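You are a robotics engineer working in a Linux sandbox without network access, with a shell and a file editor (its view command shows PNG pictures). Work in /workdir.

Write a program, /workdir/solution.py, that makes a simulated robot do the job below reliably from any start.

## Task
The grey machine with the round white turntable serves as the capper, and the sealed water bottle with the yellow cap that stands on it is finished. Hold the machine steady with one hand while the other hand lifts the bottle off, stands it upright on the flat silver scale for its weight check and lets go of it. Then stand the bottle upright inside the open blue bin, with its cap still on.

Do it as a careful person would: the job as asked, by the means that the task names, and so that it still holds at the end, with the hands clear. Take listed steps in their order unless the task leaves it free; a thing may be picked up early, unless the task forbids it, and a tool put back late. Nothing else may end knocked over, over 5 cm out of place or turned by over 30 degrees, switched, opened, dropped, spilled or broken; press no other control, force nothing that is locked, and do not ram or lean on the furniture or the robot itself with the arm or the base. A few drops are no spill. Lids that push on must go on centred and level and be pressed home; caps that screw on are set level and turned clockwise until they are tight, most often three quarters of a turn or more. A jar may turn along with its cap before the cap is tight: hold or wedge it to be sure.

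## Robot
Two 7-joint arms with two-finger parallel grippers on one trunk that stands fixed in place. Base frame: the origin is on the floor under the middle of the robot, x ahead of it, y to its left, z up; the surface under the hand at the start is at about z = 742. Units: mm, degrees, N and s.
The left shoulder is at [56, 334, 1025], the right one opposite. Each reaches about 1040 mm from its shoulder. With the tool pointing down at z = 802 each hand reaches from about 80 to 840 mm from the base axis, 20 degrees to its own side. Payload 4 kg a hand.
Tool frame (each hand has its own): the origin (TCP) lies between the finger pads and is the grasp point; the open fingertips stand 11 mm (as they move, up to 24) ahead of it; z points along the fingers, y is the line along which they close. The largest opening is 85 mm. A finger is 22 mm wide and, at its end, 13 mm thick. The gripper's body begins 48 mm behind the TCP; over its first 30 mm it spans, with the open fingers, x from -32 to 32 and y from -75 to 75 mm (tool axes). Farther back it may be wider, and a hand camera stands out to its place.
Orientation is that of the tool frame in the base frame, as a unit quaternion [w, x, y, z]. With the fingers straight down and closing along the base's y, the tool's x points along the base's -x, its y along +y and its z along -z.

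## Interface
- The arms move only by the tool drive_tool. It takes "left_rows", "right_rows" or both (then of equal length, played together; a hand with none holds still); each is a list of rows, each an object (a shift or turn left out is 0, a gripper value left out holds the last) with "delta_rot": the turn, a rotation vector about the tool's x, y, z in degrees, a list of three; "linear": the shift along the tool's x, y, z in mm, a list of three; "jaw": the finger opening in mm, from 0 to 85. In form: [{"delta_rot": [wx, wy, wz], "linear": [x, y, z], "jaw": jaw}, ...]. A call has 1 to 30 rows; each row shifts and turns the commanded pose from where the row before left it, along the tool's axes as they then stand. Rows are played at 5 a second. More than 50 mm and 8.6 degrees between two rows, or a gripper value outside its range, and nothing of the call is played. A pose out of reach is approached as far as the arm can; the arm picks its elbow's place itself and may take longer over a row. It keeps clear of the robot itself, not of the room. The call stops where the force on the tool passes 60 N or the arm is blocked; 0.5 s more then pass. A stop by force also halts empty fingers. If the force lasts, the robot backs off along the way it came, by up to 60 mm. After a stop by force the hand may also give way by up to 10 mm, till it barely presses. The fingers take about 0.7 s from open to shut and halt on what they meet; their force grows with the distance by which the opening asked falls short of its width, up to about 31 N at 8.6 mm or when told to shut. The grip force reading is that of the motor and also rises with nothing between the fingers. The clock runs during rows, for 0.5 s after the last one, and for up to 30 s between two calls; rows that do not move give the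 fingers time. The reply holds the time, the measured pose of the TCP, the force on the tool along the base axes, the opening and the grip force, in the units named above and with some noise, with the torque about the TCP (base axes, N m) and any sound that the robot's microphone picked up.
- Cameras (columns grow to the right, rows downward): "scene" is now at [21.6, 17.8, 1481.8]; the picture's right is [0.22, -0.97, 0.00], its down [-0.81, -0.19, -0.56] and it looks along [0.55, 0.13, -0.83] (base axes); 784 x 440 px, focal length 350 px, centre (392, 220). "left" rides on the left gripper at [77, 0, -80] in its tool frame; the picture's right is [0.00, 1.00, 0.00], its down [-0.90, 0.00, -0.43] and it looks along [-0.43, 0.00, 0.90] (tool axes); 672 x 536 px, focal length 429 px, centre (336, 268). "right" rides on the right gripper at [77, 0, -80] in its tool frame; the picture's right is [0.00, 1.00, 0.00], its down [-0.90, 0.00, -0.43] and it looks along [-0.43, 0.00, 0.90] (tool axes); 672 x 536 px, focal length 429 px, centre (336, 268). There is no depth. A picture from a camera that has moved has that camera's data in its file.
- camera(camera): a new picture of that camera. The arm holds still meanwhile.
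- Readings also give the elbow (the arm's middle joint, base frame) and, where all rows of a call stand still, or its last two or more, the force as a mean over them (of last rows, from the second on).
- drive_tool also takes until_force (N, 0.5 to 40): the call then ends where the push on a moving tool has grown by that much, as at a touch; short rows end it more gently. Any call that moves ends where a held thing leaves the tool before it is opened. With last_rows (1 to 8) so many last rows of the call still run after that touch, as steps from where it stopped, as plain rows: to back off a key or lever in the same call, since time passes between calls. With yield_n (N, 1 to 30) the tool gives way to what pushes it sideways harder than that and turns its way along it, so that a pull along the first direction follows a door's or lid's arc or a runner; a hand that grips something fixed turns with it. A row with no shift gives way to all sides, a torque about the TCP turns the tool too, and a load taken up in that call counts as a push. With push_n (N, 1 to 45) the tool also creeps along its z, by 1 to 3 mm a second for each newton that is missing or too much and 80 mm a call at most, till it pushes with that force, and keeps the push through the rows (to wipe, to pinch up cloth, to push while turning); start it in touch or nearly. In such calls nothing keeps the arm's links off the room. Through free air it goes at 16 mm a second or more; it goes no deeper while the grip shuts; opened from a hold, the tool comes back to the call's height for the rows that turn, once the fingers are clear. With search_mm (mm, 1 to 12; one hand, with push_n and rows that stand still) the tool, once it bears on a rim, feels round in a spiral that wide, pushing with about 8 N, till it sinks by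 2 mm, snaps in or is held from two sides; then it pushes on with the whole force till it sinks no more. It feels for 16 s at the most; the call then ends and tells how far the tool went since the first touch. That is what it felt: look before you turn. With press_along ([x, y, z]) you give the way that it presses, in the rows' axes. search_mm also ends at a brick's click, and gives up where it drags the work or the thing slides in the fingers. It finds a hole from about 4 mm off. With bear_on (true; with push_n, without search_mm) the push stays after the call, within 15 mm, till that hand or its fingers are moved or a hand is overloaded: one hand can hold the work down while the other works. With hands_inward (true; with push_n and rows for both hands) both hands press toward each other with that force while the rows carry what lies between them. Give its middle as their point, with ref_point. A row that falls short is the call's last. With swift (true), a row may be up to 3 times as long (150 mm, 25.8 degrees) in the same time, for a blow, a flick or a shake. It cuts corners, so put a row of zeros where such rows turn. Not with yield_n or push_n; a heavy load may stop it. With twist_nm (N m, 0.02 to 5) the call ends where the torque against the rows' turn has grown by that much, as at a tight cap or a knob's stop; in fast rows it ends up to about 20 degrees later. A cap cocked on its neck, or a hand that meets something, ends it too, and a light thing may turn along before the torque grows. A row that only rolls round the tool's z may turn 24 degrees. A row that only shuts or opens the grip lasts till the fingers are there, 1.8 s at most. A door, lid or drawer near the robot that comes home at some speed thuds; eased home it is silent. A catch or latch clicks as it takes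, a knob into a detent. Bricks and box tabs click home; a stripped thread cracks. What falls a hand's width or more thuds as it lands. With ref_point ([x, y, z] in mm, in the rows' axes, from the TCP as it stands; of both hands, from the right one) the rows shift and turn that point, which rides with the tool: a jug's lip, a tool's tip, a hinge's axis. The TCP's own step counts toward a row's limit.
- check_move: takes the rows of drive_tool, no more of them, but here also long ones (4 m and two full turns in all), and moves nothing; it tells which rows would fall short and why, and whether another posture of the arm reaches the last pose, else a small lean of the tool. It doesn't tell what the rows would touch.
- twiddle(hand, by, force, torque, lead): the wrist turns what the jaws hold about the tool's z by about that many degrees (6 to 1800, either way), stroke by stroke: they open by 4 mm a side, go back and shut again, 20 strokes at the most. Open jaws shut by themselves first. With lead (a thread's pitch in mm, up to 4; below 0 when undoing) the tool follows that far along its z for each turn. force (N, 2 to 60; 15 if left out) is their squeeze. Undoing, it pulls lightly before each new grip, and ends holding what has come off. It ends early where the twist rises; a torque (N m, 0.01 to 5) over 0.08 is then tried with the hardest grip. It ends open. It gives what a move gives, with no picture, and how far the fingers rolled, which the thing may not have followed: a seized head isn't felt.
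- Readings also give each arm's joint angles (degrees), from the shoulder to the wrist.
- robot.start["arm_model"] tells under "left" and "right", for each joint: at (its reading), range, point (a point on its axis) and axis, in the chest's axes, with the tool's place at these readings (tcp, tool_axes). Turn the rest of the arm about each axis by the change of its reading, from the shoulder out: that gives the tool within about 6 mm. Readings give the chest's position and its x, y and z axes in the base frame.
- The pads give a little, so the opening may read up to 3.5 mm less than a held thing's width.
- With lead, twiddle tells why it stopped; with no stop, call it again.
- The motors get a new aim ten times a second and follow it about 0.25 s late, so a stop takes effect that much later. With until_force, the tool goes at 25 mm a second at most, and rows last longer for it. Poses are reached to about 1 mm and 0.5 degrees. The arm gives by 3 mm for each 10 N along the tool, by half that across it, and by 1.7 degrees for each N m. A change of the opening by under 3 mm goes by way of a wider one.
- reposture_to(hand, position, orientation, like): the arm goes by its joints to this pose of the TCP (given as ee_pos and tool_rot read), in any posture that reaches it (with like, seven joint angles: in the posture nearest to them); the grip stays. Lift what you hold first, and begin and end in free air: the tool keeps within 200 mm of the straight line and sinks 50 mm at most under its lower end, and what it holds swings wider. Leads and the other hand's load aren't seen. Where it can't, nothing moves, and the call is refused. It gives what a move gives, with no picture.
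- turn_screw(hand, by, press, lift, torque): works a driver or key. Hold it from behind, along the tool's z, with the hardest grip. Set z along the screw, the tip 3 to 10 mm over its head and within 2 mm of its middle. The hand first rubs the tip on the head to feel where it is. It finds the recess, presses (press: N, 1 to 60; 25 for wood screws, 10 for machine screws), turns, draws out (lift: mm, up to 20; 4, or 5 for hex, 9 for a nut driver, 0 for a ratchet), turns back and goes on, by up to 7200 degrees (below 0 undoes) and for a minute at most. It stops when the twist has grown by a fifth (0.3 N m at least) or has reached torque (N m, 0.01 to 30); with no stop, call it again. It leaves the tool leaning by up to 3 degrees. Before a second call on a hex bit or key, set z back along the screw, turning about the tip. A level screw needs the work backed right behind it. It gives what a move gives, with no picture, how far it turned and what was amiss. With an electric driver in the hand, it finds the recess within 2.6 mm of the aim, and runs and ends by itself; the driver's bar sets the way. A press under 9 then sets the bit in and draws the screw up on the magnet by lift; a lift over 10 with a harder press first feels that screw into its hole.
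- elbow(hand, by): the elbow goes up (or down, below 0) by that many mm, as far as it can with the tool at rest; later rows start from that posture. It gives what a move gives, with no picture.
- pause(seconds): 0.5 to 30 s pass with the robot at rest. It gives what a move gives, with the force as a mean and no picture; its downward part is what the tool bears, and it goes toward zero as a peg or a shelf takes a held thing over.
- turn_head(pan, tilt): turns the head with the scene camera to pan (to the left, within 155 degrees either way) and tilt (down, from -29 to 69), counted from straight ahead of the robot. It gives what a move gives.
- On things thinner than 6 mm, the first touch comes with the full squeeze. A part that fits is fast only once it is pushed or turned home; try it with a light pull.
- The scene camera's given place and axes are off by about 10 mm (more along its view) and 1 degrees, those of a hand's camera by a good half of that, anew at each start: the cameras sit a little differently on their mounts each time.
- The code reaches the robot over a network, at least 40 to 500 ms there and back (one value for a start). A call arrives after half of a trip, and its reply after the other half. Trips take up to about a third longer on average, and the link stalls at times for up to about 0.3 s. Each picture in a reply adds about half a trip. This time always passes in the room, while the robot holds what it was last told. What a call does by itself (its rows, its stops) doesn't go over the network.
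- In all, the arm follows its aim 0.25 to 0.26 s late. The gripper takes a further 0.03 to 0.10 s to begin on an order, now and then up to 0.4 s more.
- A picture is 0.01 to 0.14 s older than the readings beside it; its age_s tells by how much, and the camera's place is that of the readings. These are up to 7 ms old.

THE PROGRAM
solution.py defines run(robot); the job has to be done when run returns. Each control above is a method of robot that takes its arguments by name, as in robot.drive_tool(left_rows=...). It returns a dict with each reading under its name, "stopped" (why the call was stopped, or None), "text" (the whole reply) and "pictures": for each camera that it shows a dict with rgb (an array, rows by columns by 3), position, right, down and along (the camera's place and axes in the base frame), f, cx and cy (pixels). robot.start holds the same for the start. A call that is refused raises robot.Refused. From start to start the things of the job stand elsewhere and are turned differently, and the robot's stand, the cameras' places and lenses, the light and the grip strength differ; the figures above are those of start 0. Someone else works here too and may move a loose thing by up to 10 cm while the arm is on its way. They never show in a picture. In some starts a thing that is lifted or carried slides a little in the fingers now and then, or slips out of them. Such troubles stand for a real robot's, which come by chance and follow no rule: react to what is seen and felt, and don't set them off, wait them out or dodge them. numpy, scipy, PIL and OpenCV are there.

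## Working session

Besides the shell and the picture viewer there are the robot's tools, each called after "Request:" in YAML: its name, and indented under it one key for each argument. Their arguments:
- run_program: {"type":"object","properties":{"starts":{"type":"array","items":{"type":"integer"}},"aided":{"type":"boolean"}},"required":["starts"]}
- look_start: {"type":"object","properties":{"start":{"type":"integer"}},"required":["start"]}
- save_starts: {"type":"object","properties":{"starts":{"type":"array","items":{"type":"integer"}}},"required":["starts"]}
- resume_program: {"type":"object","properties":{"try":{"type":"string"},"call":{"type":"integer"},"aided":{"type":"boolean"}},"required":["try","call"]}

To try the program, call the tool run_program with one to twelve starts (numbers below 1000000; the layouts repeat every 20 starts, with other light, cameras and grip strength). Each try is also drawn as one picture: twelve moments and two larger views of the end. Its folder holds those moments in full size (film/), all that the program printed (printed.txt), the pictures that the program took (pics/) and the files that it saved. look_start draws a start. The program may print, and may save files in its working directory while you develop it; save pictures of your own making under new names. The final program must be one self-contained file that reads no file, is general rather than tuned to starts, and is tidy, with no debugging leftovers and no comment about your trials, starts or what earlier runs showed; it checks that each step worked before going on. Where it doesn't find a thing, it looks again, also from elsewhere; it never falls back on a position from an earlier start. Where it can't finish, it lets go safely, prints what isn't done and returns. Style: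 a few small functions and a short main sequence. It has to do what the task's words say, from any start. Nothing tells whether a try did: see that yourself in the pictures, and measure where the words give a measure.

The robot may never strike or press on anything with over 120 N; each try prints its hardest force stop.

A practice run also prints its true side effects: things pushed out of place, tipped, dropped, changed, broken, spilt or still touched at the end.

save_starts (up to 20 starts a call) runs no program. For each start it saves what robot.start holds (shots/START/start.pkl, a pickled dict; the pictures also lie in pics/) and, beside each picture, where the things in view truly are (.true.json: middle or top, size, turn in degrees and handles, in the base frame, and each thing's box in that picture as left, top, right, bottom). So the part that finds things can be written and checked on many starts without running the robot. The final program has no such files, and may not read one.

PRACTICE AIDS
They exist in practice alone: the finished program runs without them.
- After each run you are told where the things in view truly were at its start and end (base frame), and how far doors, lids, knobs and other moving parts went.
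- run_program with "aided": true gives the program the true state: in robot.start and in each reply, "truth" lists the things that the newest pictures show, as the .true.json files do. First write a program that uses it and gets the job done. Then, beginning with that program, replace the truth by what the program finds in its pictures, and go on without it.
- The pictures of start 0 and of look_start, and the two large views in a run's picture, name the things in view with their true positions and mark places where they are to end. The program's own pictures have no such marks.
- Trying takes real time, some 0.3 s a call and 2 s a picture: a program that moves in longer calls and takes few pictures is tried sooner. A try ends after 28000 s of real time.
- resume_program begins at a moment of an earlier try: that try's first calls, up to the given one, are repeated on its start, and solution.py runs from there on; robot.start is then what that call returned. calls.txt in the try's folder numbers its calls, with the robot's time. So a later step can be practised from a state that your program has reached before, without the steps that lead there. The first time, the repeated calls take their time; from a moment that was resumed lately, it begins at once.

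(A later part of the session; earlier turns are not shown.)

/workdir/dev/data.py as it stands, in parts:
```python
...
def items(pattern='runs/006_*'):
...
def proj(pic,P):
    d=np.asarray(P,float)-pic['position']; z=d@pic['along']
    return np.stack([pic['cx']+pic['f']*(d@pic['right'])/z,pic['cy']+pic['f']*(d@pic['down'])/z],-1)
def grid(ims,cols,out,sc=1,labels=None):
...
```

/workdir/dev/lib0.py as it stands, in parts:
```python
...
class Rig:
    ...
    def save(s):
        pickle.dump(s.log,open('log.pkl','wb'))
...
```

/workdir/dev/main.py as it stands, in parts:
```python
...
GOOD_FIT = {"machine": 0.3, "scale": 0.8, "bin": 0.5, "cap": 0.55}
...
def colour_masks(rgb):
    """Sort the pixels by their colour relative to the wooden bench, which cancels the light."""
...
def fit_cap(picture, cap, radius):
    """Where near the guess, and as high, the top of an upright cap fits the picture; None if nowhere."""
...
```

Request:
run_program:
  starts: [20210,20231,20252,20273,20294,20315,20336,20357,20378,20399,30001,30028]

```text
start 20210: the program ran to its end; ended at 120 s after 65 calls; force stops 0; side effects: none; picture: runs/017_start20210/film.png
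truly, at the start (base frame, mm): turntable scanner middle [823.0, -100.0, 874.0], turned 180.0 degrees; water bottle middle [810.0, -100.0, 906.0], turned 180.0 degrees; bench scale pan top [603.0, 130.0, 758.0], turned -90.0 degrees; parts bin top [319.0, 96.0, 744.0], turned 53.0 degrees; bench sponge middle [550.0, -70.0, 756.0]; nut bin middle [319.0, 96.0, 802.0], turned 53.0 degrees; bench scale tare button middle [499.0, 75.0, 759.0], slid to -0.0 (shut 0.0, open 2.0); lid middle [810.0, -100.0, 1009.0], turned 180.0 degrees; flat plug middle [528.0, -325.0, 745.0], turned -124.0 degrees; bench scale middle [585.0, 130.0, 749.0], turned -90.0 degrees; scanner run key middle [697.0, -14.0, 791.0], slid to -0.0 (shut 0.0, open 2.0); barrel plug middle [583.0, -343.0, 745.0], turned -138.0 degrees; gauge plunger middle [825.0, 275.0, 1063.0], slid to -0.0 (shut 0.0, open 85.0); pad of test slips middle [565.0, 360.0, 744.0], turned -88.0 degrees
truly, at the end (base frame, mm): turntable scanner middle [823.0, -100.0, 874.0], turned 180.0 degrees; water bottle middle [323.0, 90.0, 850.0], turned 147.0 degrees; bench scale pan top [603.0, 130.0, 758.0], turned -90.0 degrees; lid middle [323.0, 90.0, 954.0], turned 147.0 degrees; power lead middle [507.0, -480.0, 745.0]; data lead middle [486.0, -519.0, 744.0]; nut bin middle [319.0, 96.0, 802.0], turned 53.0 degrees; flat plug middle [528.0, -325.0, 745.0], turned -124.0 degrees; barrel plug middle [583.0, -343.0, 745.0], turned -138.0 degrees; bench scale tare button middle [499.0, 75.0, 759.0], slid to -0.0 (shut 0.0, open 2.0)
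truly, parts that move: bench scale tare button slides from 0 (shut) to 2 (open) mm: -0 at the start, -0 to -0 on the way, -0 at the end; scanner run key slides from 0 (shut) to 2 (open) mm: -0 at the start, -0 to -0 on the way, -0 at the end; gauge plunger slides from 0 (shut) to 85 (open) mm: -0 at the start, -0 to -0 on the way, -0 at the end; gauge zero key slides from 0 (shut) to 2 (open) mm: -0 at the start, -0 to -0 on the way, -0 at the end; lens flap turns from 0 (shut) to 120 (open) degrees: 0 at the start, 0 to 0.6 on the way, 0.6 at the end; scanner platter turns from 0 (shut) to 360 (open) degrees: -0 at the start, -0 to -0 on the way, 0 at the end; gauge power key slides from 0 (shut) to 2 (open) mm: -0 at the start, -0 to -0 on the way, -0 at the end
Done: the bottle was weighed and stands in the bin.

start 20231: the program ran to its end; ended at 119 s after 65 calls; force stops 0; side effects: none; picture: runs/017_start20231/film.png
truly, at the start (base frame, mm): turntable scanner middle [823.0, -100.0, 874.0], turned 180.0 degrees; water bottle middle [810.0, -100.0, 906.0], turned 180.0 degrees; bench scale pan top [603.0, 130.0, 758.0], turned -90.0 degrees; parts bin top [355.0, 319.0, 744.0], turned -8.0 degrees; nut bin middle [355.0, 319.0, 802.0], turned -8.0 degrees; pad of test slips middle [565.0, 360.0, 744.0], turned -88.0 degrees; bench scale middle [585.0, 130.0, 749.0], turned -90.0 degrees; bench scale tare button middle [499.0, 75.0, 759.0], slid to -0.0 (shut 0.0, open 2.0); gauge plunger middle [825.0, 275.0, 1063.0], slid to -0.0 (shut 0.0, open 85.0); bench sponge middle [550.0, -70.0, 756.0]; flat plug middle [528.0, -325.0, 745.0], turned -124.0 degrees; lid middle [810.0, -100.0, 1009.0], turned 180.0 degrees; gauge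 zero key middle [759.0, 215.0, 761.0], slid to -0.0 (shut 0.0, open 2.0); barrel plug middle [583.0, -343.0, 745.0], turned -138.0 degrees; gauge power key middle [759.0, 335.0, 761.0], slid to -0.0 (shut 0.0, open 2.0); batch slip middle [570.0, 510.0, 740.0]
truly, at the end (base frame, mm): turntable scanner middle [823.0, -100.0, 874.0], turned 180.0 degrees; water bottle middle [357.0, 318.0, 850.0], turned -173.0 degrees; bench scale pan top [603.0, 130.0, 758.0], turned -90.0 degrees; lid middle [357.0, 318.0, 954.0], turned -173.0 degrees; power lead middle [507.0, -480.0, 745.0]; data lead middle [486.0, -519.0, 744.0]; nut bin middle [355.0, 319.0, 802.0], turned -8.0 degrees; lead sleeve middle [495.0, -617.0, 745.0], turned -177.0 degrees; red lead middle [534.0, -620.0, 745.0]; flat plug middle [528.0, -325.0, 745.0], turned -124.0 degrees; barrel plug middle [583.0, -343.0, 745.0], turned -138.0 degrees; power lead plug middle [572.0, -632.0, 745.0], turned 157.0 degrees; data lead plug middle [556.0, -655.0, 745.0], turned -179.0 degrees; pad of test slips middle [565.0, 360.0, 744.0], turned -88.0 degrees
truly, parts that move: bench scale tare button slides from 0 (shut) to 2 (open) mm: -0 at the start, -0 to -0 on the way, -0 at the end; gauge plunger slides from 0 (shut) to 85 (open) mm: -0 at the start, -0 to -0 on the way, -0 at the end; gauge zero key slides from 0 (shut) to 2 (open) mm: -0 at the start, -0 to -0 on the way, -0 at the end; gauge power key slides from 0 (shut) to 2 (open) mm: -0 at the start, -0 to -0 on the way, -0 at the end; scanner run key slides from 0 (shut) to 2 (open) mm: -0 at the start, -0 to -0 on the way, -0 at the end; scanner platter turns from 0 (shut) to 360 (open) degrees: -0 at the start, -0 to -0 on the way, -0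 at the end; lens flap turns from 0 (shut) to 120 (open) degrees: 0 at the start, 0 to 0.5 on the way, 0.5 at the end
Done: the bottle was weighed and stands in the bin.

start 20252: the program ran to its end; ended at 113 s after 67 calls; force stops 0; side effects: none; picture: runs/017_start20252/film.png
truly, at the start (base frame, mm): turntable scanner middle [873.0, -150.0, 874.0], turned 180.0 degrees; water bottle middle [860.0, -150.0, 906.0], turned 180.0 degrees; bench scale pan top [653.0, 80.0, 758.0], turned -90.0 degrees; parts bin top [394.0, 75.0, 744.0], turned 155.0 degrees; nut bin middle [394.0, 75.0, 802.0], turned 155.0 degrees; bench scale tare button middle [549.0, 25.0, 759.0], slid to -0.0 (shut 0.0, open 2.0); bench scale middle [635.0, 80.0, 749.0], turned -90.0 degrees; pad of test slips middle [615.0, 310.0, 744.0], turned -88.0 degrees; bench sponge middle [600.0, -120.0, 756.0]; flat plug middle [578.0, -375.0, 745.0], turned -124.0 degrees
truly, at the end (base frame, mm): turntable scanner middle [873.0, -150.0, 874.0], turned 180.0 degrees; water bottle middle [397.0, 77.0, 850.0], turned 172.0 degrees; bench scale pan top [653.0, 80.0, 758.0], turned -90.0 degrees; lid middle [397.0, 77.0, 954.0], turned 172.0 degrees; power lead middle [557.0, -530.0, 745.0]; nut bin middle [394.0, 75.0, 802.0], turned 155.0 degrees; data lead middle [535.0, -569.0, 744.0]; flat plug middle [578.0, -375.0, 745.0], turned -124.0 degrees; barrel plug middle [633.0, -393.0, 745.0], turned -138.0 degrees; bench scale tare button middle [549.0, 25.0, 759.0], slid to -0.0 (shut 0.0, open 2.0); red lead middle [584.0, -670.0, 745.0]; data lead plug middle [606.0, -705.0, 745.0], turned -179.0 degrees; bench scale middle [635.0, 80.0, 749.0], turned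 -90.0 degrees
truly, parts that move: bench scale tare button slides from 0 (shut) to 2 (open) mm: -0 at the start, -0 to -0 on the way, -0 at the end; gauge plunger slides from 0 (shut) to 85 (open) mm: -0 at the start, -0 to -0 on the way, -0 at the end; scanner run key slides from 0 (shut) to 2 (open) mm: -0 at the start, -0 to -0 on the way, -0 at the end; gauge zero key slides from 0 (shut) to 2 (open) mm: -0 at the start, -0 to -0 on the way, -0 at the end; scanner platter turns from 0 (shut) to 360 (open) degrees: -0 at the start, -0 to -0 on the way, -0 at the end; lens flap turns from 0 (shut) to 120 (open) degrees: 0 at the start, 0 to 0.5 on the way, 0.5 at the end; gauge power key slides from 0 (shut) to 2 (open) mm: -0 at the start, -0 to -0 on the way, -0 at the end
Done: the bottle was weighed and stands in the bin.

start 20273: the program ran to its end; ended at 112 s after 65 calls; force stops 0; side effects: none; picture: runs/017_start20273/film.png
truly, at the start (base frame, mm): turntable scanner middle [823.0, -150.0, 874.0], turned 180.0 degrees; water bottle middle [810.0, -150.0, 906.0], turned 180.0 degrees; bench scale pan top [603.0, 80.0, 758.0], turned -90.0 degrees; parts bin top [352.0, 387.0, 744.0], turned -156.0 degrees; bench scale tare button middle [499.0, 25.0, 759.0], slid to -0.0 (shut 0.0, open 2.0); nut bin middle [352.0, 387.0, 802.0], turned -156.0 degrees; gauge plunger middle [825.0, 225.0, 1063.0], slid to -0.0 (shut 0.0, open 85.0); bench scale middle [585.0, 80.0, 749.0], turned -90.0 degrees; pad of test slips middle [565.0, 310.0, 744.0], turned -88.0 degrees; data lead middle [485.0, -569.0, 744.0]; power lead middle [507.0, -530.0, 745.0]; lead sleeve middle [495.0, -667.0, 745.0], turned -177.0 degrees
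truly, at the end (base frame, mm): turntable scanner middle [823.0, -150.0, 874.0], turned 180.0 degrees; water bottle middle [358.0, 387.0, 850.0], turned -156.0 degrees; bench scale pan top [603.0, 80.0, 758.0], turned -90.0 degrees; parts bin top [352.0, 387.0, 744.0], turned -156.0 degrees; lid middle [358.0, 387.0, 954.0], turned -156.0 degrees; power lead middle [507.0, -530.0, 745.0]; data lead middle [485.0, -569.0, 744.0]; nut bin middle [352.0, 387.0, 802.0], turned -156.0 degrees; flat plug middle [528.0, -375.0, 745.0], turned -124.0 degrees; barrel plug middle [583.0, -393.0, 745.0], turned -138.0 degrees; red lead middle [534.0, -670.0, 745.0]; data lead plug middle [556.0, -705.0, 745.0], turned -179.0 degrees; pad of test slips middle [565.0, 310.0, 744.0], turned -88.0 degrees; batch slip middle [570.0, 460.0, 740.0]; rubber stamp middle [530.0, 590.0, 779.0], turned -90.0 degrees
truly, parts that move: bench scale tare button slides from 0 (shut) to 2 (open) mm: -0 at the start, -0 to -0 on the way, -0 at the end; gauge plunger slides from 0 (shut) to 85 (open) mm: -0 at the start, -0 to -0 on the way, -0 at the end; scanner run key slides from 0 (shut) to 2 (open) mm: -0 at the start, -0 to -0 on the way, -0 at the end; scanner platter turns from 0 (shut) to 360 (open) degrees: -0 at the start, -0 to -0 on the way, -0 at the end; lens flap turns from 0 (shut) to 120 (open) degrees: 0 at the start, 0 to 0.5 on the way, 0.5 at the end; gauge zero key slides from 0 (shut) to 2 (open) mm: -0 at the start, -0 to -0 on the way, -0 at the end; gauge power key slides from 0 (shut) to 2 (open) mm: -0 at the start, -0 to -0 on the way, -0 at the end
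Done: the bottle was weighed and stands in the bin.

start 20294: the program ran to its end; ended at 109 s after 67 calls; force stops 0; side effects: none; picture: runs/017_start20294/film.png
truly, at the start (base frame, mm): turntable scanner middle [823.0, -200.0, 874.0], turned 180.0 degrees; water bottle middle [810.0, -200.0, 906.0], turned 180.0 degrees; bench scale pan top [603.0, 30.0, 758.0], turned -90.0 degrees; parts bin top [299.0, 288.0, 744.0], turned -160.0 degrees; bench sponge middle [550.0, -170.0, 756.0]; lid middle [810.0, -200.0, 1009.0], turned 180.0 degrees; scanner run key middle [697.0, -114.0, 791.0], slid to -0.0 (shut 0.0, open 2.0); bench scale tare button middle [499.0, -25.0, 759.0], slid to -0.0 (shut 0.0, open 2.0); flat plug middle [528.0, -425.0, 745.0], turned -124.0 degrees; nut bin middle [299.0, 288.0, 802.0], turned -160.0 degrees; bench scale middle [585.0, 30.0, 749.0], turned -90.0 degrees; barrel plug middle [583.0, -443.0, 745.0], turned -138.0 degrees; scanner platter middle [810.0, -200.0, 796.0], turned to -0.0 degrees (shut 0.0, open 360.0); gauge plunger middle [825.0, 175.0, 1063.0], slid to -0.0 (shut 0.0, open 85.0); pad of test slips middle [565.0, 260.0, 744.0], turned -88.0 degrees; lens flap middle [919.0, -200.0, 945.0], turned to 0.0 degrees (shut 0.0, open 120.0)
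truly, at the end (base frame, mm): turntable scanner middle [823.0, -200.0, 874.0], turned 180.0 degrees; water bottle middle [291.0, 295.0, 850.0], turned -155.0 degrees; bench scale pan top [603.0, 30.0, 758.0], turned -90.0 degrees; lid middle [291.0, 295.0, 954.0], turned -155.0 degrees; flat plug middle [528.0, -425.0, 745.0], turned -124.0 degrees; nut bin middle [299.0, 288.0, 802.0], turned -160.0 degrees; power lead middle [507.0, -580.0, 745.0]; barrel plug middle [583.0, -443.0, 745.0], turned -138.0 degrees; data lead middle [485.0, -619.0, 744.0]; lead sleeve middle [495.0, -717.0, 745.0], turned -177.0 degrees; red lead middle [534.0, -720.0, 745.0]; power lead plug middle [572.0, -732.0, 745.0], turned 157.0 degrees; data lead plug middle [556.0, -755.0, 745.0], turned -179.0 degrees
truly, parts that move: scanner run key slides from 0 (shut) to 2 (open) mm: -0 at the start, -0 to -0 on the way, -0 at the end; bench scale tare button slides from 0 (shut) to 2 (open) mm: -0 at the start, -0 to -0 on the way, -0 at the end; scanner platter turns from 0 (shut) to 360 (open) degrees: -0 at the start, -0 to -0 on the way, 0 at the end; gauge plunger slides from 0 (shut) to 85 (open) mm: -0 at the start, -0 to -0 on the way, -0 at the end; lens flap turns from 0 (shut) to 120 (open) degrees: 0 at the start, 0 to 0.5 on the way, 0.5 at the end; gauge zero key slides from 0 (shut) to 2 (open) mm: -0 at the start, -0 to -0 on the way, -0 at the end; gauge power key slides from 0 (shut) to 2 (open) mm: -0 at the start, -0 to -0 on the way, -0 at the end
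Done: the bottle was weighed and stands in the bin.

start 20315: the program ran to its end; ended at 130 s after 65 calls; force stops 0; side effects: none; picture: runs/017_start20315/film.png
truly, at the start (base frame, mm): turntable scanner middle [823.0, -100.0, 874.0], turned 180.0 degrees; water bottle middle [810.0, -100.0, 906.0], turned 180.0 degrees; bench scale pan top [603.0, 130.0, 758.0], turned -90.0 degrees; parts bin top [343.0, 406.0, 744.0], turned 109.0 degrees; bench sponge middle [550.0, -70.0, 756.0]; flat plug middle [528.0, -325.0, 745.0], turned -124.0 degrees; lid middle [810.0, -100.0, 1009.0], turned 180.0 degrees; bench scale tare button middle [499.0, 75.0, 759.0], slid to -0.0 (shut 0.0, open 2.0); barrel plug middle [583.0, -343.0, 745.0], turned -138.0 degrees; nut bin middle [343.0, 406.0, 802.0], turned 109.0 degrees; scanner run key middle [697.0, -14.0, 791.0], slid to -0.0 (shut 0.0, open 2.0); gauge plunger middle [825.0, 275.0, 1063.0], slid to -0.0 (shut 0.0, open 85.0); bench scale middle [585.0, 130.0, 749.0], turned -90.0 degrees; pad of test slips middle [565.0, 360.0, 744.0], turned -88.0 degrees
truly, at the end (base frame, mm): turntable scanner middle [823.0, -100.0, 874.0], turned 180.0 degrees; water bottle middle [337.0, 408.0, 850.0], turned -155.0 degrees; bench scale pan top [603.0, 130.0, 758.0], turned -90.0 degrees; lid middle [337.0, 408.0, 954.0], turned -155.0 degrees; power lead middle [507.0, -480.0, 745.0]; data lead middle [486.0, -519.0, 744.0]; nut bin middle [343.0, 406.0, 802.0], turned 109.0 degrees; red lead middle [534.0, -620.0, 745.0]; flat plug middle [528.0, -325.0, 745.0], turned -124.0 degrees; barrel plug middle [583.0, -343.0, 745.0], turned -138.0 degrees; power lead plug middle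 [572.0, -632.0, 745.0], turned 157.0 degrees; data lead plug middle [556.0, -655.0, 745.0], turned -179.0 degrees; pad of test slips middle [565.0, 360.0, 744.0], turned -88.0 degrees
truly, parts that move: bench scale tare button slides from 0 (shut) to 2 (open) mm: -0 at the start, -0 to -0 on the way, -0 at the end; scanner run key slides from 0 (shut) to 2 (open) mm: -0 at the start, -0 to -0 on the way, -0 at the end; gauge plunger slides from 0 (shut) to 85 (open) mm: -0 at the start, -0 to -0 on the way, -0 at the end; scanner platter turns from 0 (shut) to 360 (open) degrees: -0 at the start, -0 to -0 on the way, -0 at the end; lens flap turns from 0 (shut) to 120 (open) degrees: 0 at the start, 0 to 0.6 on the way, 0.6 at the end; gauge zero key slides from 0 (shut) to 2 (open) mm: -0 at the start, -0 to -0 on the way, -0 at the end; gauge power key slides from 0 (shut) to 2 (open) mm: -0 at the start, -0 to -0 on the way, -0 at the end
Done: the bottle was weighed and stands in the bin.

start 20336: the program ran to its end; ended at 104 s after 65 calls; force stops 0; side effects: none; picture: runs/017_start20336/film.png
truly, at the start (base frame, mm): turntable scanner middle [823.0, -200.0, 874.0], turned 180.0 degrees; water bottle middle [810.0, -200.0, 906.0], turned 180.0 degrees; bench scale pan top [603.0, 30.0, 758.0], turned -90.0 degrees; parts bin top [342.0, 201.0, 744.0], turned -178.0 degrees; pad of test slips middle [565.0, 260.0, 744.0], turned -88.0 degrees; nut bin middle [342.0, 201.0, 802.0], turned -178.0 degrees; bench sponge middle [550.0, -170.0, 756.0]; gauge plunger middle [825.0, 175.0, 1063.0], slid to -0.0 (shut 0.0, open 85.0); bench scale middle [585.0, 30.0, 749.0], turned -90.0 degrees; lid middle [810.0, -200.0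, 1009.0], turned 180.0 degrees; flat plug middle [528.0, -425.0, 745.0], turned -124.0 degrees; bench scale tare button middle [499.0, -25.0, 759.0], slid to -0.0 (shut 0.0, open 2.0); scanner run key middle [697.0, -114.0, 791.0], slid to -0.0 (shut 0.0, open 2.0); barrel plug middle [583.0, -443.0, 745.0], turned -138.0 degrees; gauge power key middle [759.0, 235.0, 761.0], slid to -0.0 (shut 0.0, open 2.0); gauge zero key middle [759.0, 115.0, 761.0], slid to -0.0 (shut 0.0, open 2.0)
truly, at the end (base frame, mm): turntable scanner middle [823.0, -200.0, 874.0], turned 180.0 degrees; water bottle middle [345.0, 202.0, 850.0], turned 180.0 degrees; bench scale pan top [603.0, 30.0, 758.0], turned -90.0 degrees; lid middle [345.0, 202.0, 954.0], turned 180.0 degrees; flat plug middle [528.0, -425.0, 745.0], turned -124.0 degrees; barrel plug middle [583.0, -443.0, 745.0], turned -138.0 degrees; nut bin middle [342.0, 201.0, 802.0], turned -178.0 degrees; power lead middle [507.0, -580.0, 745.0]; data lead middle [485.0, -619.0, 744.0]; red lead middle [534.0, -720.0, 745.0]; pad of test slips middle [565.0, 260.0, 744.0], turned -88.0 degrees; data lead plug middle [556.0, -755.0, 745.0], turned -179.0 degrees
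truly, parts that move: gauge plunger slides from 0 (shut) to 85 (open) mm: -0 at the start, -0 to -0 on the way, -0 at the end; bench scale tare button slides from 0 (shut) to 2 (open) mm: -0 at the start, -0 to -0 on the way, -0 at the end; scanner run key slides from 0 (shut) to 2 (open) mm: -0 at the start, -0 to -0 on the way, -0 at the end; gauge power key slides from 0 (shut) to 2 (open) mm: -0 at the start, -0 to -0 on the way, -0 at the end; gauge zero key slides from 0 (shut) to 2 (open) mm: -0 at the start, -0 to -0 on the way, -0 at the end; scanner platter turns from 0 (shut) to 360 (open) degrees: -0 at the start, -0 to -0 on the way, 0 at the end; lens flap turns from 0 (shut) to 120 (open) degrees: 0 at the start, 0 to 0.5 on the way, 0.5 at the end
Done: the bottle was weighed and stands in the bin.

start 20357: the program ran to its end; ended at 120 s after 58 calls; force stops 0; side effects: none; picture: runs/017_start20357/film.png
truly, at the start (base frame, mm): turntable scanner middle [823.0, -150.0, 874.0], turned 180.0 degrees; water bottle middle [810.0, -150.0, 906.0], turned 180.0 degrees; bench scale pan top [603.0, 80.0, 758.0], turned -90.0 degrees; parts bin top [328.0, 56.0, 744.0], turned -153.0 degrees; nut bin middle [328.0, 56.0, 802.0], turned -153.0 degrees; bench scale tare button middle [499.0, 25.0, 759.0], slid to -0.0 (shut 0.0, open 2.0); bench scale middle [585.0, 80.0, 749.0], turned -90.0 degrees; flat plug middle [528.0, -375.0, 745.0], turned -124.0 degrees; barrel plug middle [583.0, -393.0, 745.0], turned -138.0 degrees; bench sponge middle [550.0, -120.0, 756.0]; lid middle [810.0, -150.0, 1009.0], turned 180.0 degrees; pad of test slips middle [565.0, 310.0, 744.0], turned -88.0 degrees; power lead middle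 [507.0, -530.0, 745.0]; scanner run key middle [697.0, -64.0, 791.0], slid to -0.0 (shut 0.0, open 2.0); data lead middle [485.0, -569.0, 744.0]; gauge zero key middle [759.0, 165.0, 761.0], slid to -0.0 (shut 0.0, open 2.0)
truly, at the end (base frame, mm): turntable scanner middle [823.0, -150.0, 874.0], turned 180.0 degrees; water bottle middle [810.0, -150.0, 906.0], turned 180.0 degrees; bench scale pan top [603.0, 80.0, 758.0], turned -90.0 degrees; parts bin top [328.0, 56.0, 744.0], turned -153.0 degrees; scanner platter middle [810.0, -150.0, 796.0], turned to 0.0 degrees (shut 0.0, open 360.0); scanner run key middle [697.0, -64.0, 791.0], slid to -0.0 (shut 0.0, open 2.0); lid middle [810.0, -150.0, 1009.0], turned 180.0 degrees; bench sponge middle [550.0, -120.0, 756.0]; lens flap middle [919.0, -150.0, 944.0], turned to 1.0 degrees (shut 0.0, open 120.0); barrel plug middle [583.0, -393.0, 745.0], turned -138.0 degrees; flat plug middle [528.0, -375.0, 745.0], turned -124.0 degrees; turntable scanner cord middle [910.0, 25.0, 752.0]; bench scale middle [585.0, 80.0, 749.0], turned -90.0 degrees; turntable scanner plug middle [964.0, 55.0, 825.0], turned -90.0 degrees; power lead middle [507.0, -530.0, 745.0]; gauge plunger middle [825.0, 225.0, 1063.0], slid to -0.0 (shut 0.0, open 85.0)
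truly, parts that move: bench scale tare button slides from 0 (shut) to 2 (open) mm: -0 at the start, -0 to -0 on the way, -0 at the end; scanner run key slides from 0 (shut) to 2 (open) mm: -0 at the start, -0 to -0 on the way, -0 at the end; gauge zero key slides from 0 (shut) to 2 (open) mm: -0 at the start, -0 to -0 on the way, -0 at the end; gauge plunger slides from 0 (shut) to 85 (open) mm: -0 at the start, -0 to -0 on the way, -0 at the end; scanner platter turns from 0 (shut) to 360 (open) degrees: -0 at the start, -0 to -0 on the way, 0 at the end; lens flap turns from 0 (shut) to 120 (open) degrees: 0 at the start, 0 to 1 on the way, 1 at the end
On the way to the scale: the bottle is no longer where it was.
On the way to the scale: the bottle is no longer where it was.
On the way to the scale: the bottle is no longer where it was.
On the way to the scale: the bottle is no longer where it was.
On the way to the scale: the bottle is no longer where it was.
Not done (five attempts failed): stand the bottle on the scale; let go of the machine; stand the bottle in the bin.

start 20378: the program ran to its end; ended at 100 s after 67 calls; force stops 0; side effects: none; picture: runs/017_start20378/film.png
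truly, at the start (base frame, mm): turntable scanner middle [823.0, -150.0, 874.0], turned 180.0 degrees; water bottle middle [810.0, -150.0, 906.0], turned 180.0 degrees; bench scale pan top [603.0, 80.0, 758.0], turned -90.0 degrees; parts bin top [324.0, 392.0, 744.0], turned -90.0 degrees; pad of test slips middle [565.0, 310.0, 744.0], turned -88.0 degrees; gauge plunger middle [825.0, 225.0, 1063.0], slid to -0.0 (shut 0.0, open 85.0); bench scale middle [585.0, 80.0, 749.0], turned -90.0 degrees; bench scale tare button middle [499.0, 25.0, 759.0], slid to -0.0 (shut 0.0, open 2.0); nut bin middle [324.0, 392.0, 802.0], turned -90.0 degrees; gauge zero key middle [759.0, 165.0, 761.0], slid to -0.0 (shut 0.0, open 2.0); gauge power key middle [759.0, 285.0, 761.0], slid to -0.0 (shut 0.0, open 2.0); batch slip middle [570.0, 460.0, 740.0]; data lead middle [485.0, -569.0, 744.0]; force gauge middle [845.0, 225.0, 871.0], turned 180.0 degrees; power lead middle [507.0, -530.0, 745.0]; lead sleeve middle [495.0, -667.0, 745.0], turned -177.0 degrees
truly, at the end (base frame, mm): turntable scanner middle [823.0, -150.0, 874.0], turned 180.0 degrees; water bottle middle [329.0, 396.0, 850.0], turned -155.0 degrees; bench scale pan top [603.0, 80.0, 758.0], turned -90.0 degrees; parts bin top [324.0, 392.0, 744.0], turned -90.0 degrees; lid middle [329.0, 396.0, 954.0], turned -155.0 degrees; power lead middle [507.0, -530.0, 745.0]; data lead middle [485.0, -569.0, 744.0]; nut bin middle [324.0, 392.0, 802.0], turned -90.0 degrees; flat plug middle [528.0, -375.0, 745.0], turned -124.0 degrees; barrel plug middle [583.0, -393.0, 745.0], turned -138.0 degrees; lead sleeve middle [495.0, -667.0, 745.0], turned -177.0 degrees; red lead middle [534.0, -670.0, 745.0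]; power lead plug middle [572.0, -682.0, 745.0], turned 157.0 degrees; data lead plug middle [556.0, -705.0, 745.0], turned -179.0 degrees; rubber stamp middle [530.0, 590.0, 779.0], turned -90.0 degrees; pad of test slips middle [565.0, 310.0, 744.0], turned -88.0 degrees
truly, parts that move: gauge plunger slides from 0 (shut) to 85 (open) mm: -0 at the start, -0 to -0 on the way, -0 at the end; bench scale tare button slides from 0 (shut) to 2 (open) mm: -0 at the start, -0 to -0 on the way, -0 at the end; gauge zero key slides from 0 (shut) to 2 (open) mm: -0 at the start, -0 to -0 on the way, -0 at the end; gauge power key slides from 0 (shut) to 2 (open) mm: -0 at the start, -0 to -0 on the way, -0 at the end; scanner run key slides from 0 (shut) to 2 (open) mm: -0 at the start, -0 to -0 on the way, -0 at the end; lens flap turns from 0 (shut) to 120 (open) degrees: 0 at the start, 0 to 0.5 on the way, 0.5 at the end; scanner platter turns from 0 (shut) to 360 (open) degrees: -0 at the start, -0 to -0 on the way, 0 at the end
Done: the bottle was weighed and stands in the bin.

start 20399: the program ran to its end; ended at 133 s after 65 calls; force stops 0; side effects: none; picture: runs/017_start20399/film.png
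truly, at the start (base frame, mm): turntable scanner middle [823.0, -150.0, 874.0], turned -180.0 degrees; water bottle middle [810.0, -150.0, 906.0], turned -180.0 degrees; bench scale pan top [603.0, 80.0, 758.0], turned -90.0 degrees; parts bin top [336.0, 237.0, 744.0], turned -18.0 degrees; nut bin middle [336.0, 237.0, 802.0], turned -18.0 degrees; bench scale middle [585.0, 80.0, 749.0], turned -90.0 degrees; gauge plunger middle [825.0, 225.0, 1063.0], slid to -0.0 (shut 0.0, open 85.0); pad of test slips middle [565.0, 310.0, 744.0], turned -88.0 degrees; bench scale tare button middle [499.0, 25.0, 759.0], slid to -0.0 (shut 0.0, open 2.0); bench sponge middle [550.0, -120.0, 756.0]; gauge zero key middle [759.0, 165.0, 761.0], slid to -0.0 (shut 0.0, open 2.0); lid middle [810.0, -150.0, 1009.0], turned 180.0 degrees; gauge power key middle [759.0, 285.0, 761.0], slid to -0.0 (shut 0.0, open 2.0); force gauge middle [845.0, 225.0, 871.0], turned 180.0 degrees; scanner run key middle [697.0, -64.0, 791.0], slid to -0.0 (shut 0.0, open 2.0); batch slip middle [570.0, 460.0, 740.0]
truly, at the end (base frame, mm): turntable scanner middle [823.0, -150.0, 874.0], turned -180.0 degrees; water bottle middle [336.0, 227.0, 850.0], turned 172.0 degrees; bench scale pan top [603.0, 80.0, 758.0], turned -90.0 degrees; lid middle [336.0, 227.0, 954.0], turned 172.0 degrees; power lead middle [507.0, -530.0, 745.0]; data lead middle [486.0, -569.0, 744.0]; nut bin middle [336.0, 237.0, 802.0], turned -18.0 degrees; flat plug middle [529.0, -375.0, 745.0], turned -124.0 degrees; barrel plug middle [583.0, -393.0, 745.0], turned -138.0 degrees; lead sleeve middle [495.0, -667.0, 745.0], turned -177.0 degrees; red lead middle [535.0, -670.0, 745.0]; power lead plug middle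 [573.0, -682.0, 745.0], turned 157.0 degrees; data lead plug middle [556.0, -705.0, 745.0], turned -179.0 degrees; bench scale tare button middle [499.0, 25.0, 759.0], slid to -0.0 (shut 0.0, open 2.0); pad of test slips middle [565.0, 310.0, 744.0], turned -88.0 degrees
truly, parts that move: gauge plunger slides from 0 (shut) to 85 (open) mm: -0 at the start, -0 to -0 on the way, -0 at the end; bench scale tare button slides from 0 (shut) to 2 (open) mm: -0 at the start, -0 to -0 on the way, -0 at the end; gauge zero key slides from 0 (shut) to 2 (open) mm: -0 at the start, -0 to -0 on the way, -0 at the end; gauge power key slides from 0 (shut) to 2 (open) mm: -0 at the start, -0 to -0 on the way, -0 at the end; scanner run key slides from 0 (shut) to 2 (open) mm: -0 at the start, -0 to -0 on the way, -0 at the end; scanner platter turns from 0 (shut) to 360 (open) degrees: -0 at the start, -0 to -0 on the way, -0 at the end; lens flap turns from 0 (shut) to 120 (open) degrees: 0 at the start, 0 to 0.6 on the way, 0.6 at the end
Done: the bottle was weighed and stands in the bin.

start 30001: the program ran to its end; ended at 119 s after 67 calls; force stops 0; side effects: none; picture: runs/017_start30001/film.png
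truly, at the start (base frame, mm): turntable scanner middle [873.0, -200.0, 874.0], turned 180.0 degrees; water bottle middle [860.0, -200.0, 906.0], turned 180.0 degrees; bench scale pan top [653.0, 30.0, 758.0], turned -90.0 degrees; parts bin top [349.0, 79.0, 744.0], turned 94.0 degrees; nut bin middle [349.0, 79.0, 802.0], turned 94.0 degrees; bench scale tare button middle [549.0, -25.0, 759.0], slid to -0.0 (shut 0.0, open 2.0); bench scale middle [635.0, 30.0, 749.0], turned -90.0 degrees; pad of test slips middle [615.0, 260.0, 744.0], turned -88.0 degrees; bench sponge middle [600.0, -170.0, 756.0]
truly, at the end (base frame, mm): turntable scanner middle [873.0, -200.0, 874.0], turned 180.0 degrees; water bottle middle [322.0, 68.0, 850.0], turned 171.0 degrees; bench scale pan top [653.0, 30.0, 758.0], turned -90.0 degrees; lid middle [322.0, 68.0, 954.0], turned 171.0 degrees; nut bin middle [349.0, 79.0, 802.0], turned 94.0 degrees; flat plug middle [578.0, -425.0, 745.0], turned -124.0 degrees; power lead middle [557.0, -580.0, 745.0]; data lead middle [535.0, -619.0, 744.0]; barrel plug middle [633.0, -443.0, 745.0], turned -138.0 degrees; red lead middle [584.0, -720.0, 745.0]; bench scale tare button middle [549.0, -25.0, 759.0], slid to -0.0 (shut 0.0, open 2.0)
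truly, parts that move: bench scale tare button slides from 0 (shut) to 2 (open) mm: -0 at the start, -0 to -0 on the way, -0 at the end; gauge plunger slides from 0 (shut) to 85 (open) mm: -0 at the start, -0 to -0 on the way, -0 at the end; scanner run key slides from 0 (shut) to 2 (open) mm: -0 at the start, -0 to -0 on the way, -0 at the end; gauge zero key slides from 0 (shut) to 2 (open) mm: -0 at the start, -0 to -0 on the way, -0 at the end; scanner platter turns from 0 (shut) to 360 (open) degrees: -0 at the start, -0 to -0 on the way, -0 at the end; lens flap turns from 0 (shut) to 120 (open) degrees: 0 at the start, 0 to 0.5 on the way, 0.5 at the end; gauge power key slides from 0 (shut) to 2 (open) mm: -0 at the start, -0 to -0 on the way, -0 at the end
Done: the bottle was weighed and stands in the bin.

start 30028: the program ran to its end; ended at 124 s after 65 calls; force stops 0; side effects: none; picture: runs/017_start30028/film.png
truly, at the start (base frame, mm): turntable scanner middle [873.0, -100.0, 874.0], turned 180.0 degrees; water bottle middle [860.0, -100.0, 906.0], turned 180.0 degrees; bench scale pan top [653.0, 130.0, 758.0], turned -90.0 degrees; parts bin top [388.0, 234.0, 744.0], turned 150.0 degrees; nut bin middle [388.0, 234.0, 802.0], turned 150.0 degrees; bench sponge middle [600.0, -70.0, 756.0]; bench scale tare button middle [549.0, 75.0, 759.0], slid to -0.0 (shut 0.0, open 2.0); bench scale middle [635.0, 130.0, 749.0], turned -90.0 degrees; lid middle [860.0, -100.0, 1009.0], turned 180.0 degrees; flat plug middle [578.0, -325.0, 745.0], turned -124.0 degrees; scanner run key middle [747.0, -14.0, 791.0], slid to -0.0 (shut 0.0, open 2.0); pad of test slips middle [615.0, 360.0, 744.0], turned -88.0 degrees
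truly, at the end (base frame, mm): turntable scanner middle [873.0, -100.0, 874.0], turned 180.0 degrees; water bottle middle [396.0, 237.0, 850.0], turned -169.0 degrees; bench scale pan top [653.0, 130.0, 758.0], turned -90.0 degrees; parts bin top [388.0, 234.0, 744.0], turned 150.0 degrees; lid middle [396.0, 237.0, 954.0], turned -169.0 degrees; data lead middle [536.0, -519.0, 744.0]; power lead middle [557.0, -480.0, 745.0]; nut bin middle [388.0, 234.0, 802.0], turned 150.0 degrees; red lead middle [584.0, -620.0, 745.0]; flat plug middle [578.0, -325.0, 745.0], turned -124.0 degrees; barrel plug middle [633.0, -343.0, 745.0], turned -138.0 degrees; data lead plug middle [606.0, -655.0, 745.0], turned -179.0 degrees; bench scale tare button middle [549.0, 75.0, 759.0], slid to -0.0 (shut 0.0, open 2.0); bench scale middle [635.0, 130.0, 749.0], turned -90.0 degrees; pad of test slips middle [615.0, 360.0, 744.0], turned -88.0 degrees
truly, parts that move: bench scale tare button slides from 0 (shut) to 2 (open) mm: -0 at the start, -0 to -0 on the way, -0 at the end; scanner run key slides from 0 (shut) to 2 (open) mm: -0 at the start, -0 to -0 on the way, -0 at the end; gauge plunger slides from 0 (shut) to 85 (open) mm: -0 at the start, -0 to -0 on the way, -0 at the end; gauge zero key slides from 0 (shut) to 2 (open) mm: -0 at the start, -0 to -0 on the way, -0 at the end; scanner platter turns from 0 (shut) to 360 (open) degrees: -0 at the start, -0.1 to -0 on the way, -0.1 at the end; lens flap turns from 0 (shut) to 120 (open) degrees: 0 at the start, 0 to 0.6 on the way, 0.6 at the end; gauge power key slides from 0 (shut) to 2 (open) mm: -0 at the start, -0 to -0 on the way, -0 at the end
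Done: the bottle was weighed and stands in the bin.
```

```bash
cd /workdir/runs/017_start20357 && ls pics | grep png | tr '\n' ' ' && python3 -c "
from PIL import Image
import glob
n=sorted(glob.glob('pics/*_left.png'))[1:7]
print(n)
ims=[Image.open(x).resize((504,402)) for x in n]
W=Image.new('RGB',(504*3,402*2))
for i,m in enumerate(ims): W.paste(m,((i%3)*504,(i//3)*402))
W.save('/workdir/dev/f_20357.png')
"; cat /workdir/dev/data.py; sed -n 1,60p /workdir/dev/e4.py
```

```text
000_left.png 000_right.png 000_scene.png 006_scene.png 007_scene.png 008_scene.png 010_left.png 011_scene.png 015_right.png 021_left.png 024_left.png 031_left.png 034_left.png 041_left.png 044_left.png 051_left.png 054_left.png 061_left.png 064_left.png ['pics/010_left.png', 'pics/021_left.png', 'pics/024_left.png', 'pics/031_left.png', 'pics/034_left.png', 'pics/041_left.png']
import pickle,glob,json,numpy as np,os
def items(pattern='runs/006_*'):
    for f in sorted(glob.glob('/workdir/'+pattern+'/log.pkl')):
        L=pickle.load(open(f,'rb')); T={}; s=f.split('/')[-2]
        for n,k,r in L:
            for t in r.get('truth',[]): T.setdefault(t['name'],t)
        for n,k,r in L:
            if n=='camera':
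                for t in r.get('truth',[]): T[t['name']]=t
                yield dict(run=s,tag=k.get('tag'),cam=k['camera'],pic=r['pictures'][k['camera']],T=dict(T),r=r)
def starts():
    for s in sorted(int(x) for x in os.listdir('/workdir/shots')):
        d=pickle.load(open(f'/workdir/shots/{s}/start.pkl','rb')); T={}
        for c in ['scene','left','right']:
            for t in json.load(open(f'/workdir/shots/{s}/pics/000_{c}.true.json'))['things']: T.setdefault(t['name'],t)
        for c in ['scene','left','right']: yield dict(run=f's{s}',tag='start',cam=c,pic=d['pictures'][c],T=T,r=d)
def proj(pic,P):
    d=np.asarray(P,float)-pic['position']; z=d@pic['along']
    return np.stack([pic['cx']+pic['f']*(d@pic['right'])/z,pic['cy']+pic['f']*(d@pic['down'])/z],-1)
def grid(ims,cols,out,sc=1,labels=None):
    import cv2
    ims=[cv2.resize(np.ascontiguousarray(i if i.ndim==3 else np.dstack([i]*3)).astype(np.uint8),None,fx=sc,fy=sc,interpolation=cv2.INTER_AREA if sc<1 else cv2.INTER_NEAREST) for i in ims]
    h=max(i.shape[0] for i in ims); w=max(i.shape[1] for i in ims)
    M=np.zeros((h*((len(ims)+cols-1)//cols),w*cols,3),np.uint8)
    for k,i in enumerate(ims):
        if labels: cv2.putText(i,str(labels[k]),(3,12),0,0.4,(255,0,0),1)
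        M[k//cols*h:k//cols*h+i.shape[0],k%cols*w:k%cols*w+i.shape[1]]=i
    cv2.imwrite(out,M[...,::-1])
def run(robot):
    g=Rig(robot); T={}; out=[]; up=np.array([0,0,1.])
    def say(*a): out.append(' '.join(map(str,a)))
    def see(c,tag):
        g.cam(c); g.log[-1][1]['tag']=tag
        for t in g.r['truth']: T[t['name']]=t
    def pos(n): t=T[n]; return np.array(t.get('centre',t.get('top')))
    def state(tag,cams=('left',)):
        for c in cams: see(c,tag)
        p,m=g.pose('left'); t=T['water bottle']
        say(tag,'t',g.r['t'],'b',t['centre'],'tilt',t['tilt'],'rel',np.array(t['centre'])-p,'open',g.r['left_opening'],'F',g.r['left_force'][2],'RF',g.r['right_force'][2],'bin',pos('nut bin')[:2],'sc',pos('bench scale pan')[:2],'m',pos('turntable scanner')[:2])
    def quiet(h,tag=''):
        ex=[l for l in g.r['text'].split('\n') if not l.startswith(('left','right','chest','head','t:')) and 'as much as was asked' not in l]
        if ex: say('   STOP',h,g.r['t'],g.r[h+'_ee_pos'],g.r[h+'_force'],ex)
    g.show=quiet
    def azi(p): return np.degrees(np.arctan2(p[1]-334,p[0]-56))
    for t in robot.start['truth']: T[t['name']]=t
    try:
        Mr=ori(60,70,False)
        g.call('reposture_to',hand='right',position=[480,-480,1080],orientation=quat(Mr),like=[-28,18,8,82,-23,83,-81])
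        s=pos('bench scale pan')
        g.call('reposture_to',hand='left',position=[s[0]-10,s[1]-20,1130],orientation=quat(ori(-35,45)),like=[20,20,0,90,0,30,0])
        state('survey',('left','scene'))
        c=pos('turntable scanner')+[-118,-80,0]; c[2]=790
        g.move('right',c-Mr[:,2]*24+up*120+[0,-30,0],Mr,jaw=0); see('right','corner')
        c=pos('turntable scanner')+[-118,-80,0]; c[2]=790
        g.move('right',c-Mr[:,2]*24+up*25,Mr)
        g.move('right',c-Mr[:,2]*24-up*15,Mr,until_force=4,step=4)
        g.call('drive_tool',right_rows=[{}]*5,push_n=10,bear_on=True,press_along=(Mr.T@-up).tolist())
        say('hold',g.r['right_ee_pos'],g.r['right_force'],g.r['stopped'])
        for d in (150,60,4):
            b=pos('water bottle'); neck=np.array([b[0],b[1],1003]); az=azi(b); M=ori(az,17); z=M[:,2]
            g.move('left',neck-d*z,M,step=40 if d>10 else 15); state('near%d'%d)
        g.jaw('left',0)
        M2=ori(az,13); p,_=g.pose('left')
        g.move('left',p-310*z+310*M2[:,2]+up*6,M2,step=8); state('lift',('left','scene'))
        s=pos('bench scale pan'); M=ori(-50,17); z=M[:,2]; P=np.array([s[0],s[1],1025])-4*z
        g.move('left',P,M,step=25); state('over',('left','scene'))
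        s=pos('bench scale pan'); P=np.array([s[0],s[1],758+204])-4*z
        g.move('left',P+up*15,M,step=20)
        g.move('left',P-up*25,M,step=3,until_force=3); state('down')
        g.jaw('left',85); p,_=g.pose('left')
        g.move('left',p-60*z+up*30,M); state('free')
        p,_=g.pose('right'); g.move('right',p+up*120,Mr); g.move('right',[480,-480,1080],Mr)
        M=ori(-30,75); z=M[:,2]
        for d in (130,60,0):
            b=pos('water bottle'); top=np.array([b[0],b[1],b[2]+106-12])
            g.move('left',top-z*d,M,step=40 if d else 15); state('above%d'%d,('left','scene') if d==130 else ('left',))
        g.jaw('left',0)
        g.move('left',top+up*25,M,step=10); state('lift2')
        g.move('left',top+up*130,M,step=25)
        k=pos('nut bin'); P=np.array([k[0],k[1],top[2]+130])
        g.move('left',P,M,step=25); state('overbin',('left','scene'))
        k=pos('nut bin'); P=np.array([k[0],k[1],top[2]+130]); g.move('left',P,M,step=25)
        P[2]=top[2]-14
        g.move('left',P+up*15,M,step=20)
        g.move('left',P-up*25,M,step=3,until_force=3); state('down2')
        g.jaw('left',85); p,_=g.pose('left')
        g.move('left',p-130*z,M); state('end',('left','scene'))
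    finally:
```

View /workdir/dev/f_20357.png

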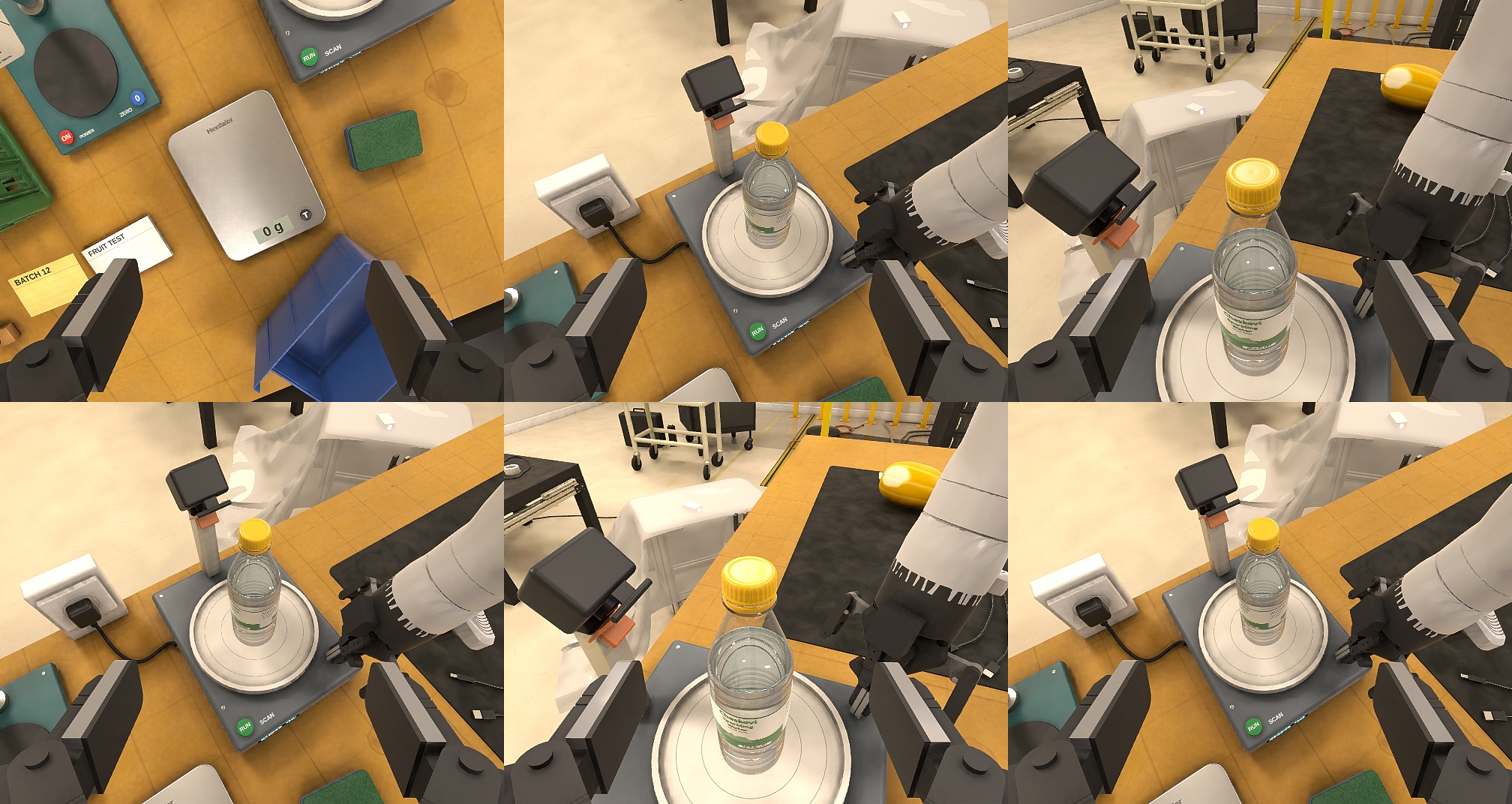

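```bash
cd /workdir/dev && cat ../runs/017_start20357/pics/024_left.json; echo; cat > capset.py <<'EOF'
"""All left-hand pictures of past runs in which the bottle stands at a known place (on the machine)."""
import glob, json, re, numpy as np, cv2
def load(p):
    j=json.load(open(p[:-4]+'.json')); pic={k:(np.array(v) if isinstance(v,list) else v) for k,v in j.items()}
    pic['rgb']=cv2.imread(p)[...,::-1].copy(); return pic
EOF
python3 - <<'EOF'
import sys; sys.path.insert(0,'/workdir/dev')
from capset import *; import main as M
from data import grid, proj
pic=load('/workdir/runs/017_start20357/pics/024_left.png'); print(pic.keys())
EOF
```

```text
{"position": [764.3, -18.3, 1121.0], "right": [-0.9567, -0.2908, 0.0029], "down": [-0.1976, 0.6424, -0.7404], "along": [0.2135, -0.709, -0.6722], "f": 428.6, "cx": 336.0, "cy": 268.0, "age_s": 0.036}
dict_keys(['position', 'right', 'down', 'along', 'f', 'cx', 'cy', 'age_s', 'rgb'])
```

```bash
cd /workdir/dev && cat > c1.py <<'EOF'
import sys; sys.path.insert(0,'/workdir/dev')
from capset import *; import main as M
from data import grid, proj
ims=[]
for n in ['021','024','034']:
    pic=load(f'/workdir/runs/017_start20357/pics/{n}_left.png')
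    cap=np.array([810,-150,1016.])
    M.GOOD_FIT['cap']=-1
    ev=M.colour_masks(pic['rgb'])['cap']
    u,v=proj(pic,cap).astype(int)
    print(n,M.fit_cap(pic,cap,80))
    for th in np.arange(0.3,1,0.02):
        M.GOOD_FIT['cap']=th
        if M.fit_cap(pic,cap,80) is None: print(' score~',round(th,2)); break
    crop=(slice(v-60,v+90),slice(u-75,u+75))
    ims+= [pic['rgb'][crop], ev[crop]*255]
    b=cv2.GaussianBlur(pic['rgb'].astype(np.float32),(0,0),0.8)
    print(' top',b[v,u],b[v-8,u],b[v+8,u+8],' side',b[v+40,u],b[v+40,u+15])
    red, green, blue = cv2.split(np.log(b + 8)); warm,yellow=red-green,green-blue
    wood = (warm > 0.08) & (yellow > 0.5) & (red > 4.2)
    print(' wood',wood.mean(),[np.percentile(c[wood],40) for c in (warm,yellow,green)], np.median(b[wood],0))
grid(ims,6,'a.png',sc=1.6)
EOF
python3 c1.py
```

```text
021 [ 807. -152. 1016.]
 score~ 0.76
 top [254.86871  203.63184   53.350246] [253.96216 200.09685  47.4162 ] [254.3619   202.7079    52.504005]  side [153.02371  136.37251  115.077965] [133.22087  128.18445  112.844025]
 wood 0.2451137171286425 [np.float32(0.32424536), np.float32(0.7382989), np.float32(4.866107)] [183.34848  129.6904    56.288994]
024 [ 808. -150. 1016.]
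 score~ 0.54
 top [254.49623 234.91455 146.30692] [254.74512 242.0873  159.83392] [254.65509 235.64351 146.72362]  side [174.55614  124.18766   19.157799] [164.62292  117.05934   18.249676]
 wood 0.12729599769012082 [np.float32(0.31284428), np.float32(0.7257638), np.float32(5.0116644)] [203.39566  146.58359   65.145195]
034 [ 808. -150. 1016.]
 score~ 0.38
 top [254.63753 254.63799 168.69823] [254.8087  254.8137  185.36037] [254.95593 254.55846 169.68158]  side [196.69748  139.0507    22.140808] [186.62544  132.13765   23.111032]
 wood 0.1255830223880597 [np.float32(0.3118616), np.float32(0.7213462), np.float32(5.131463)] [230.44223  166.65915   74.944954]
```

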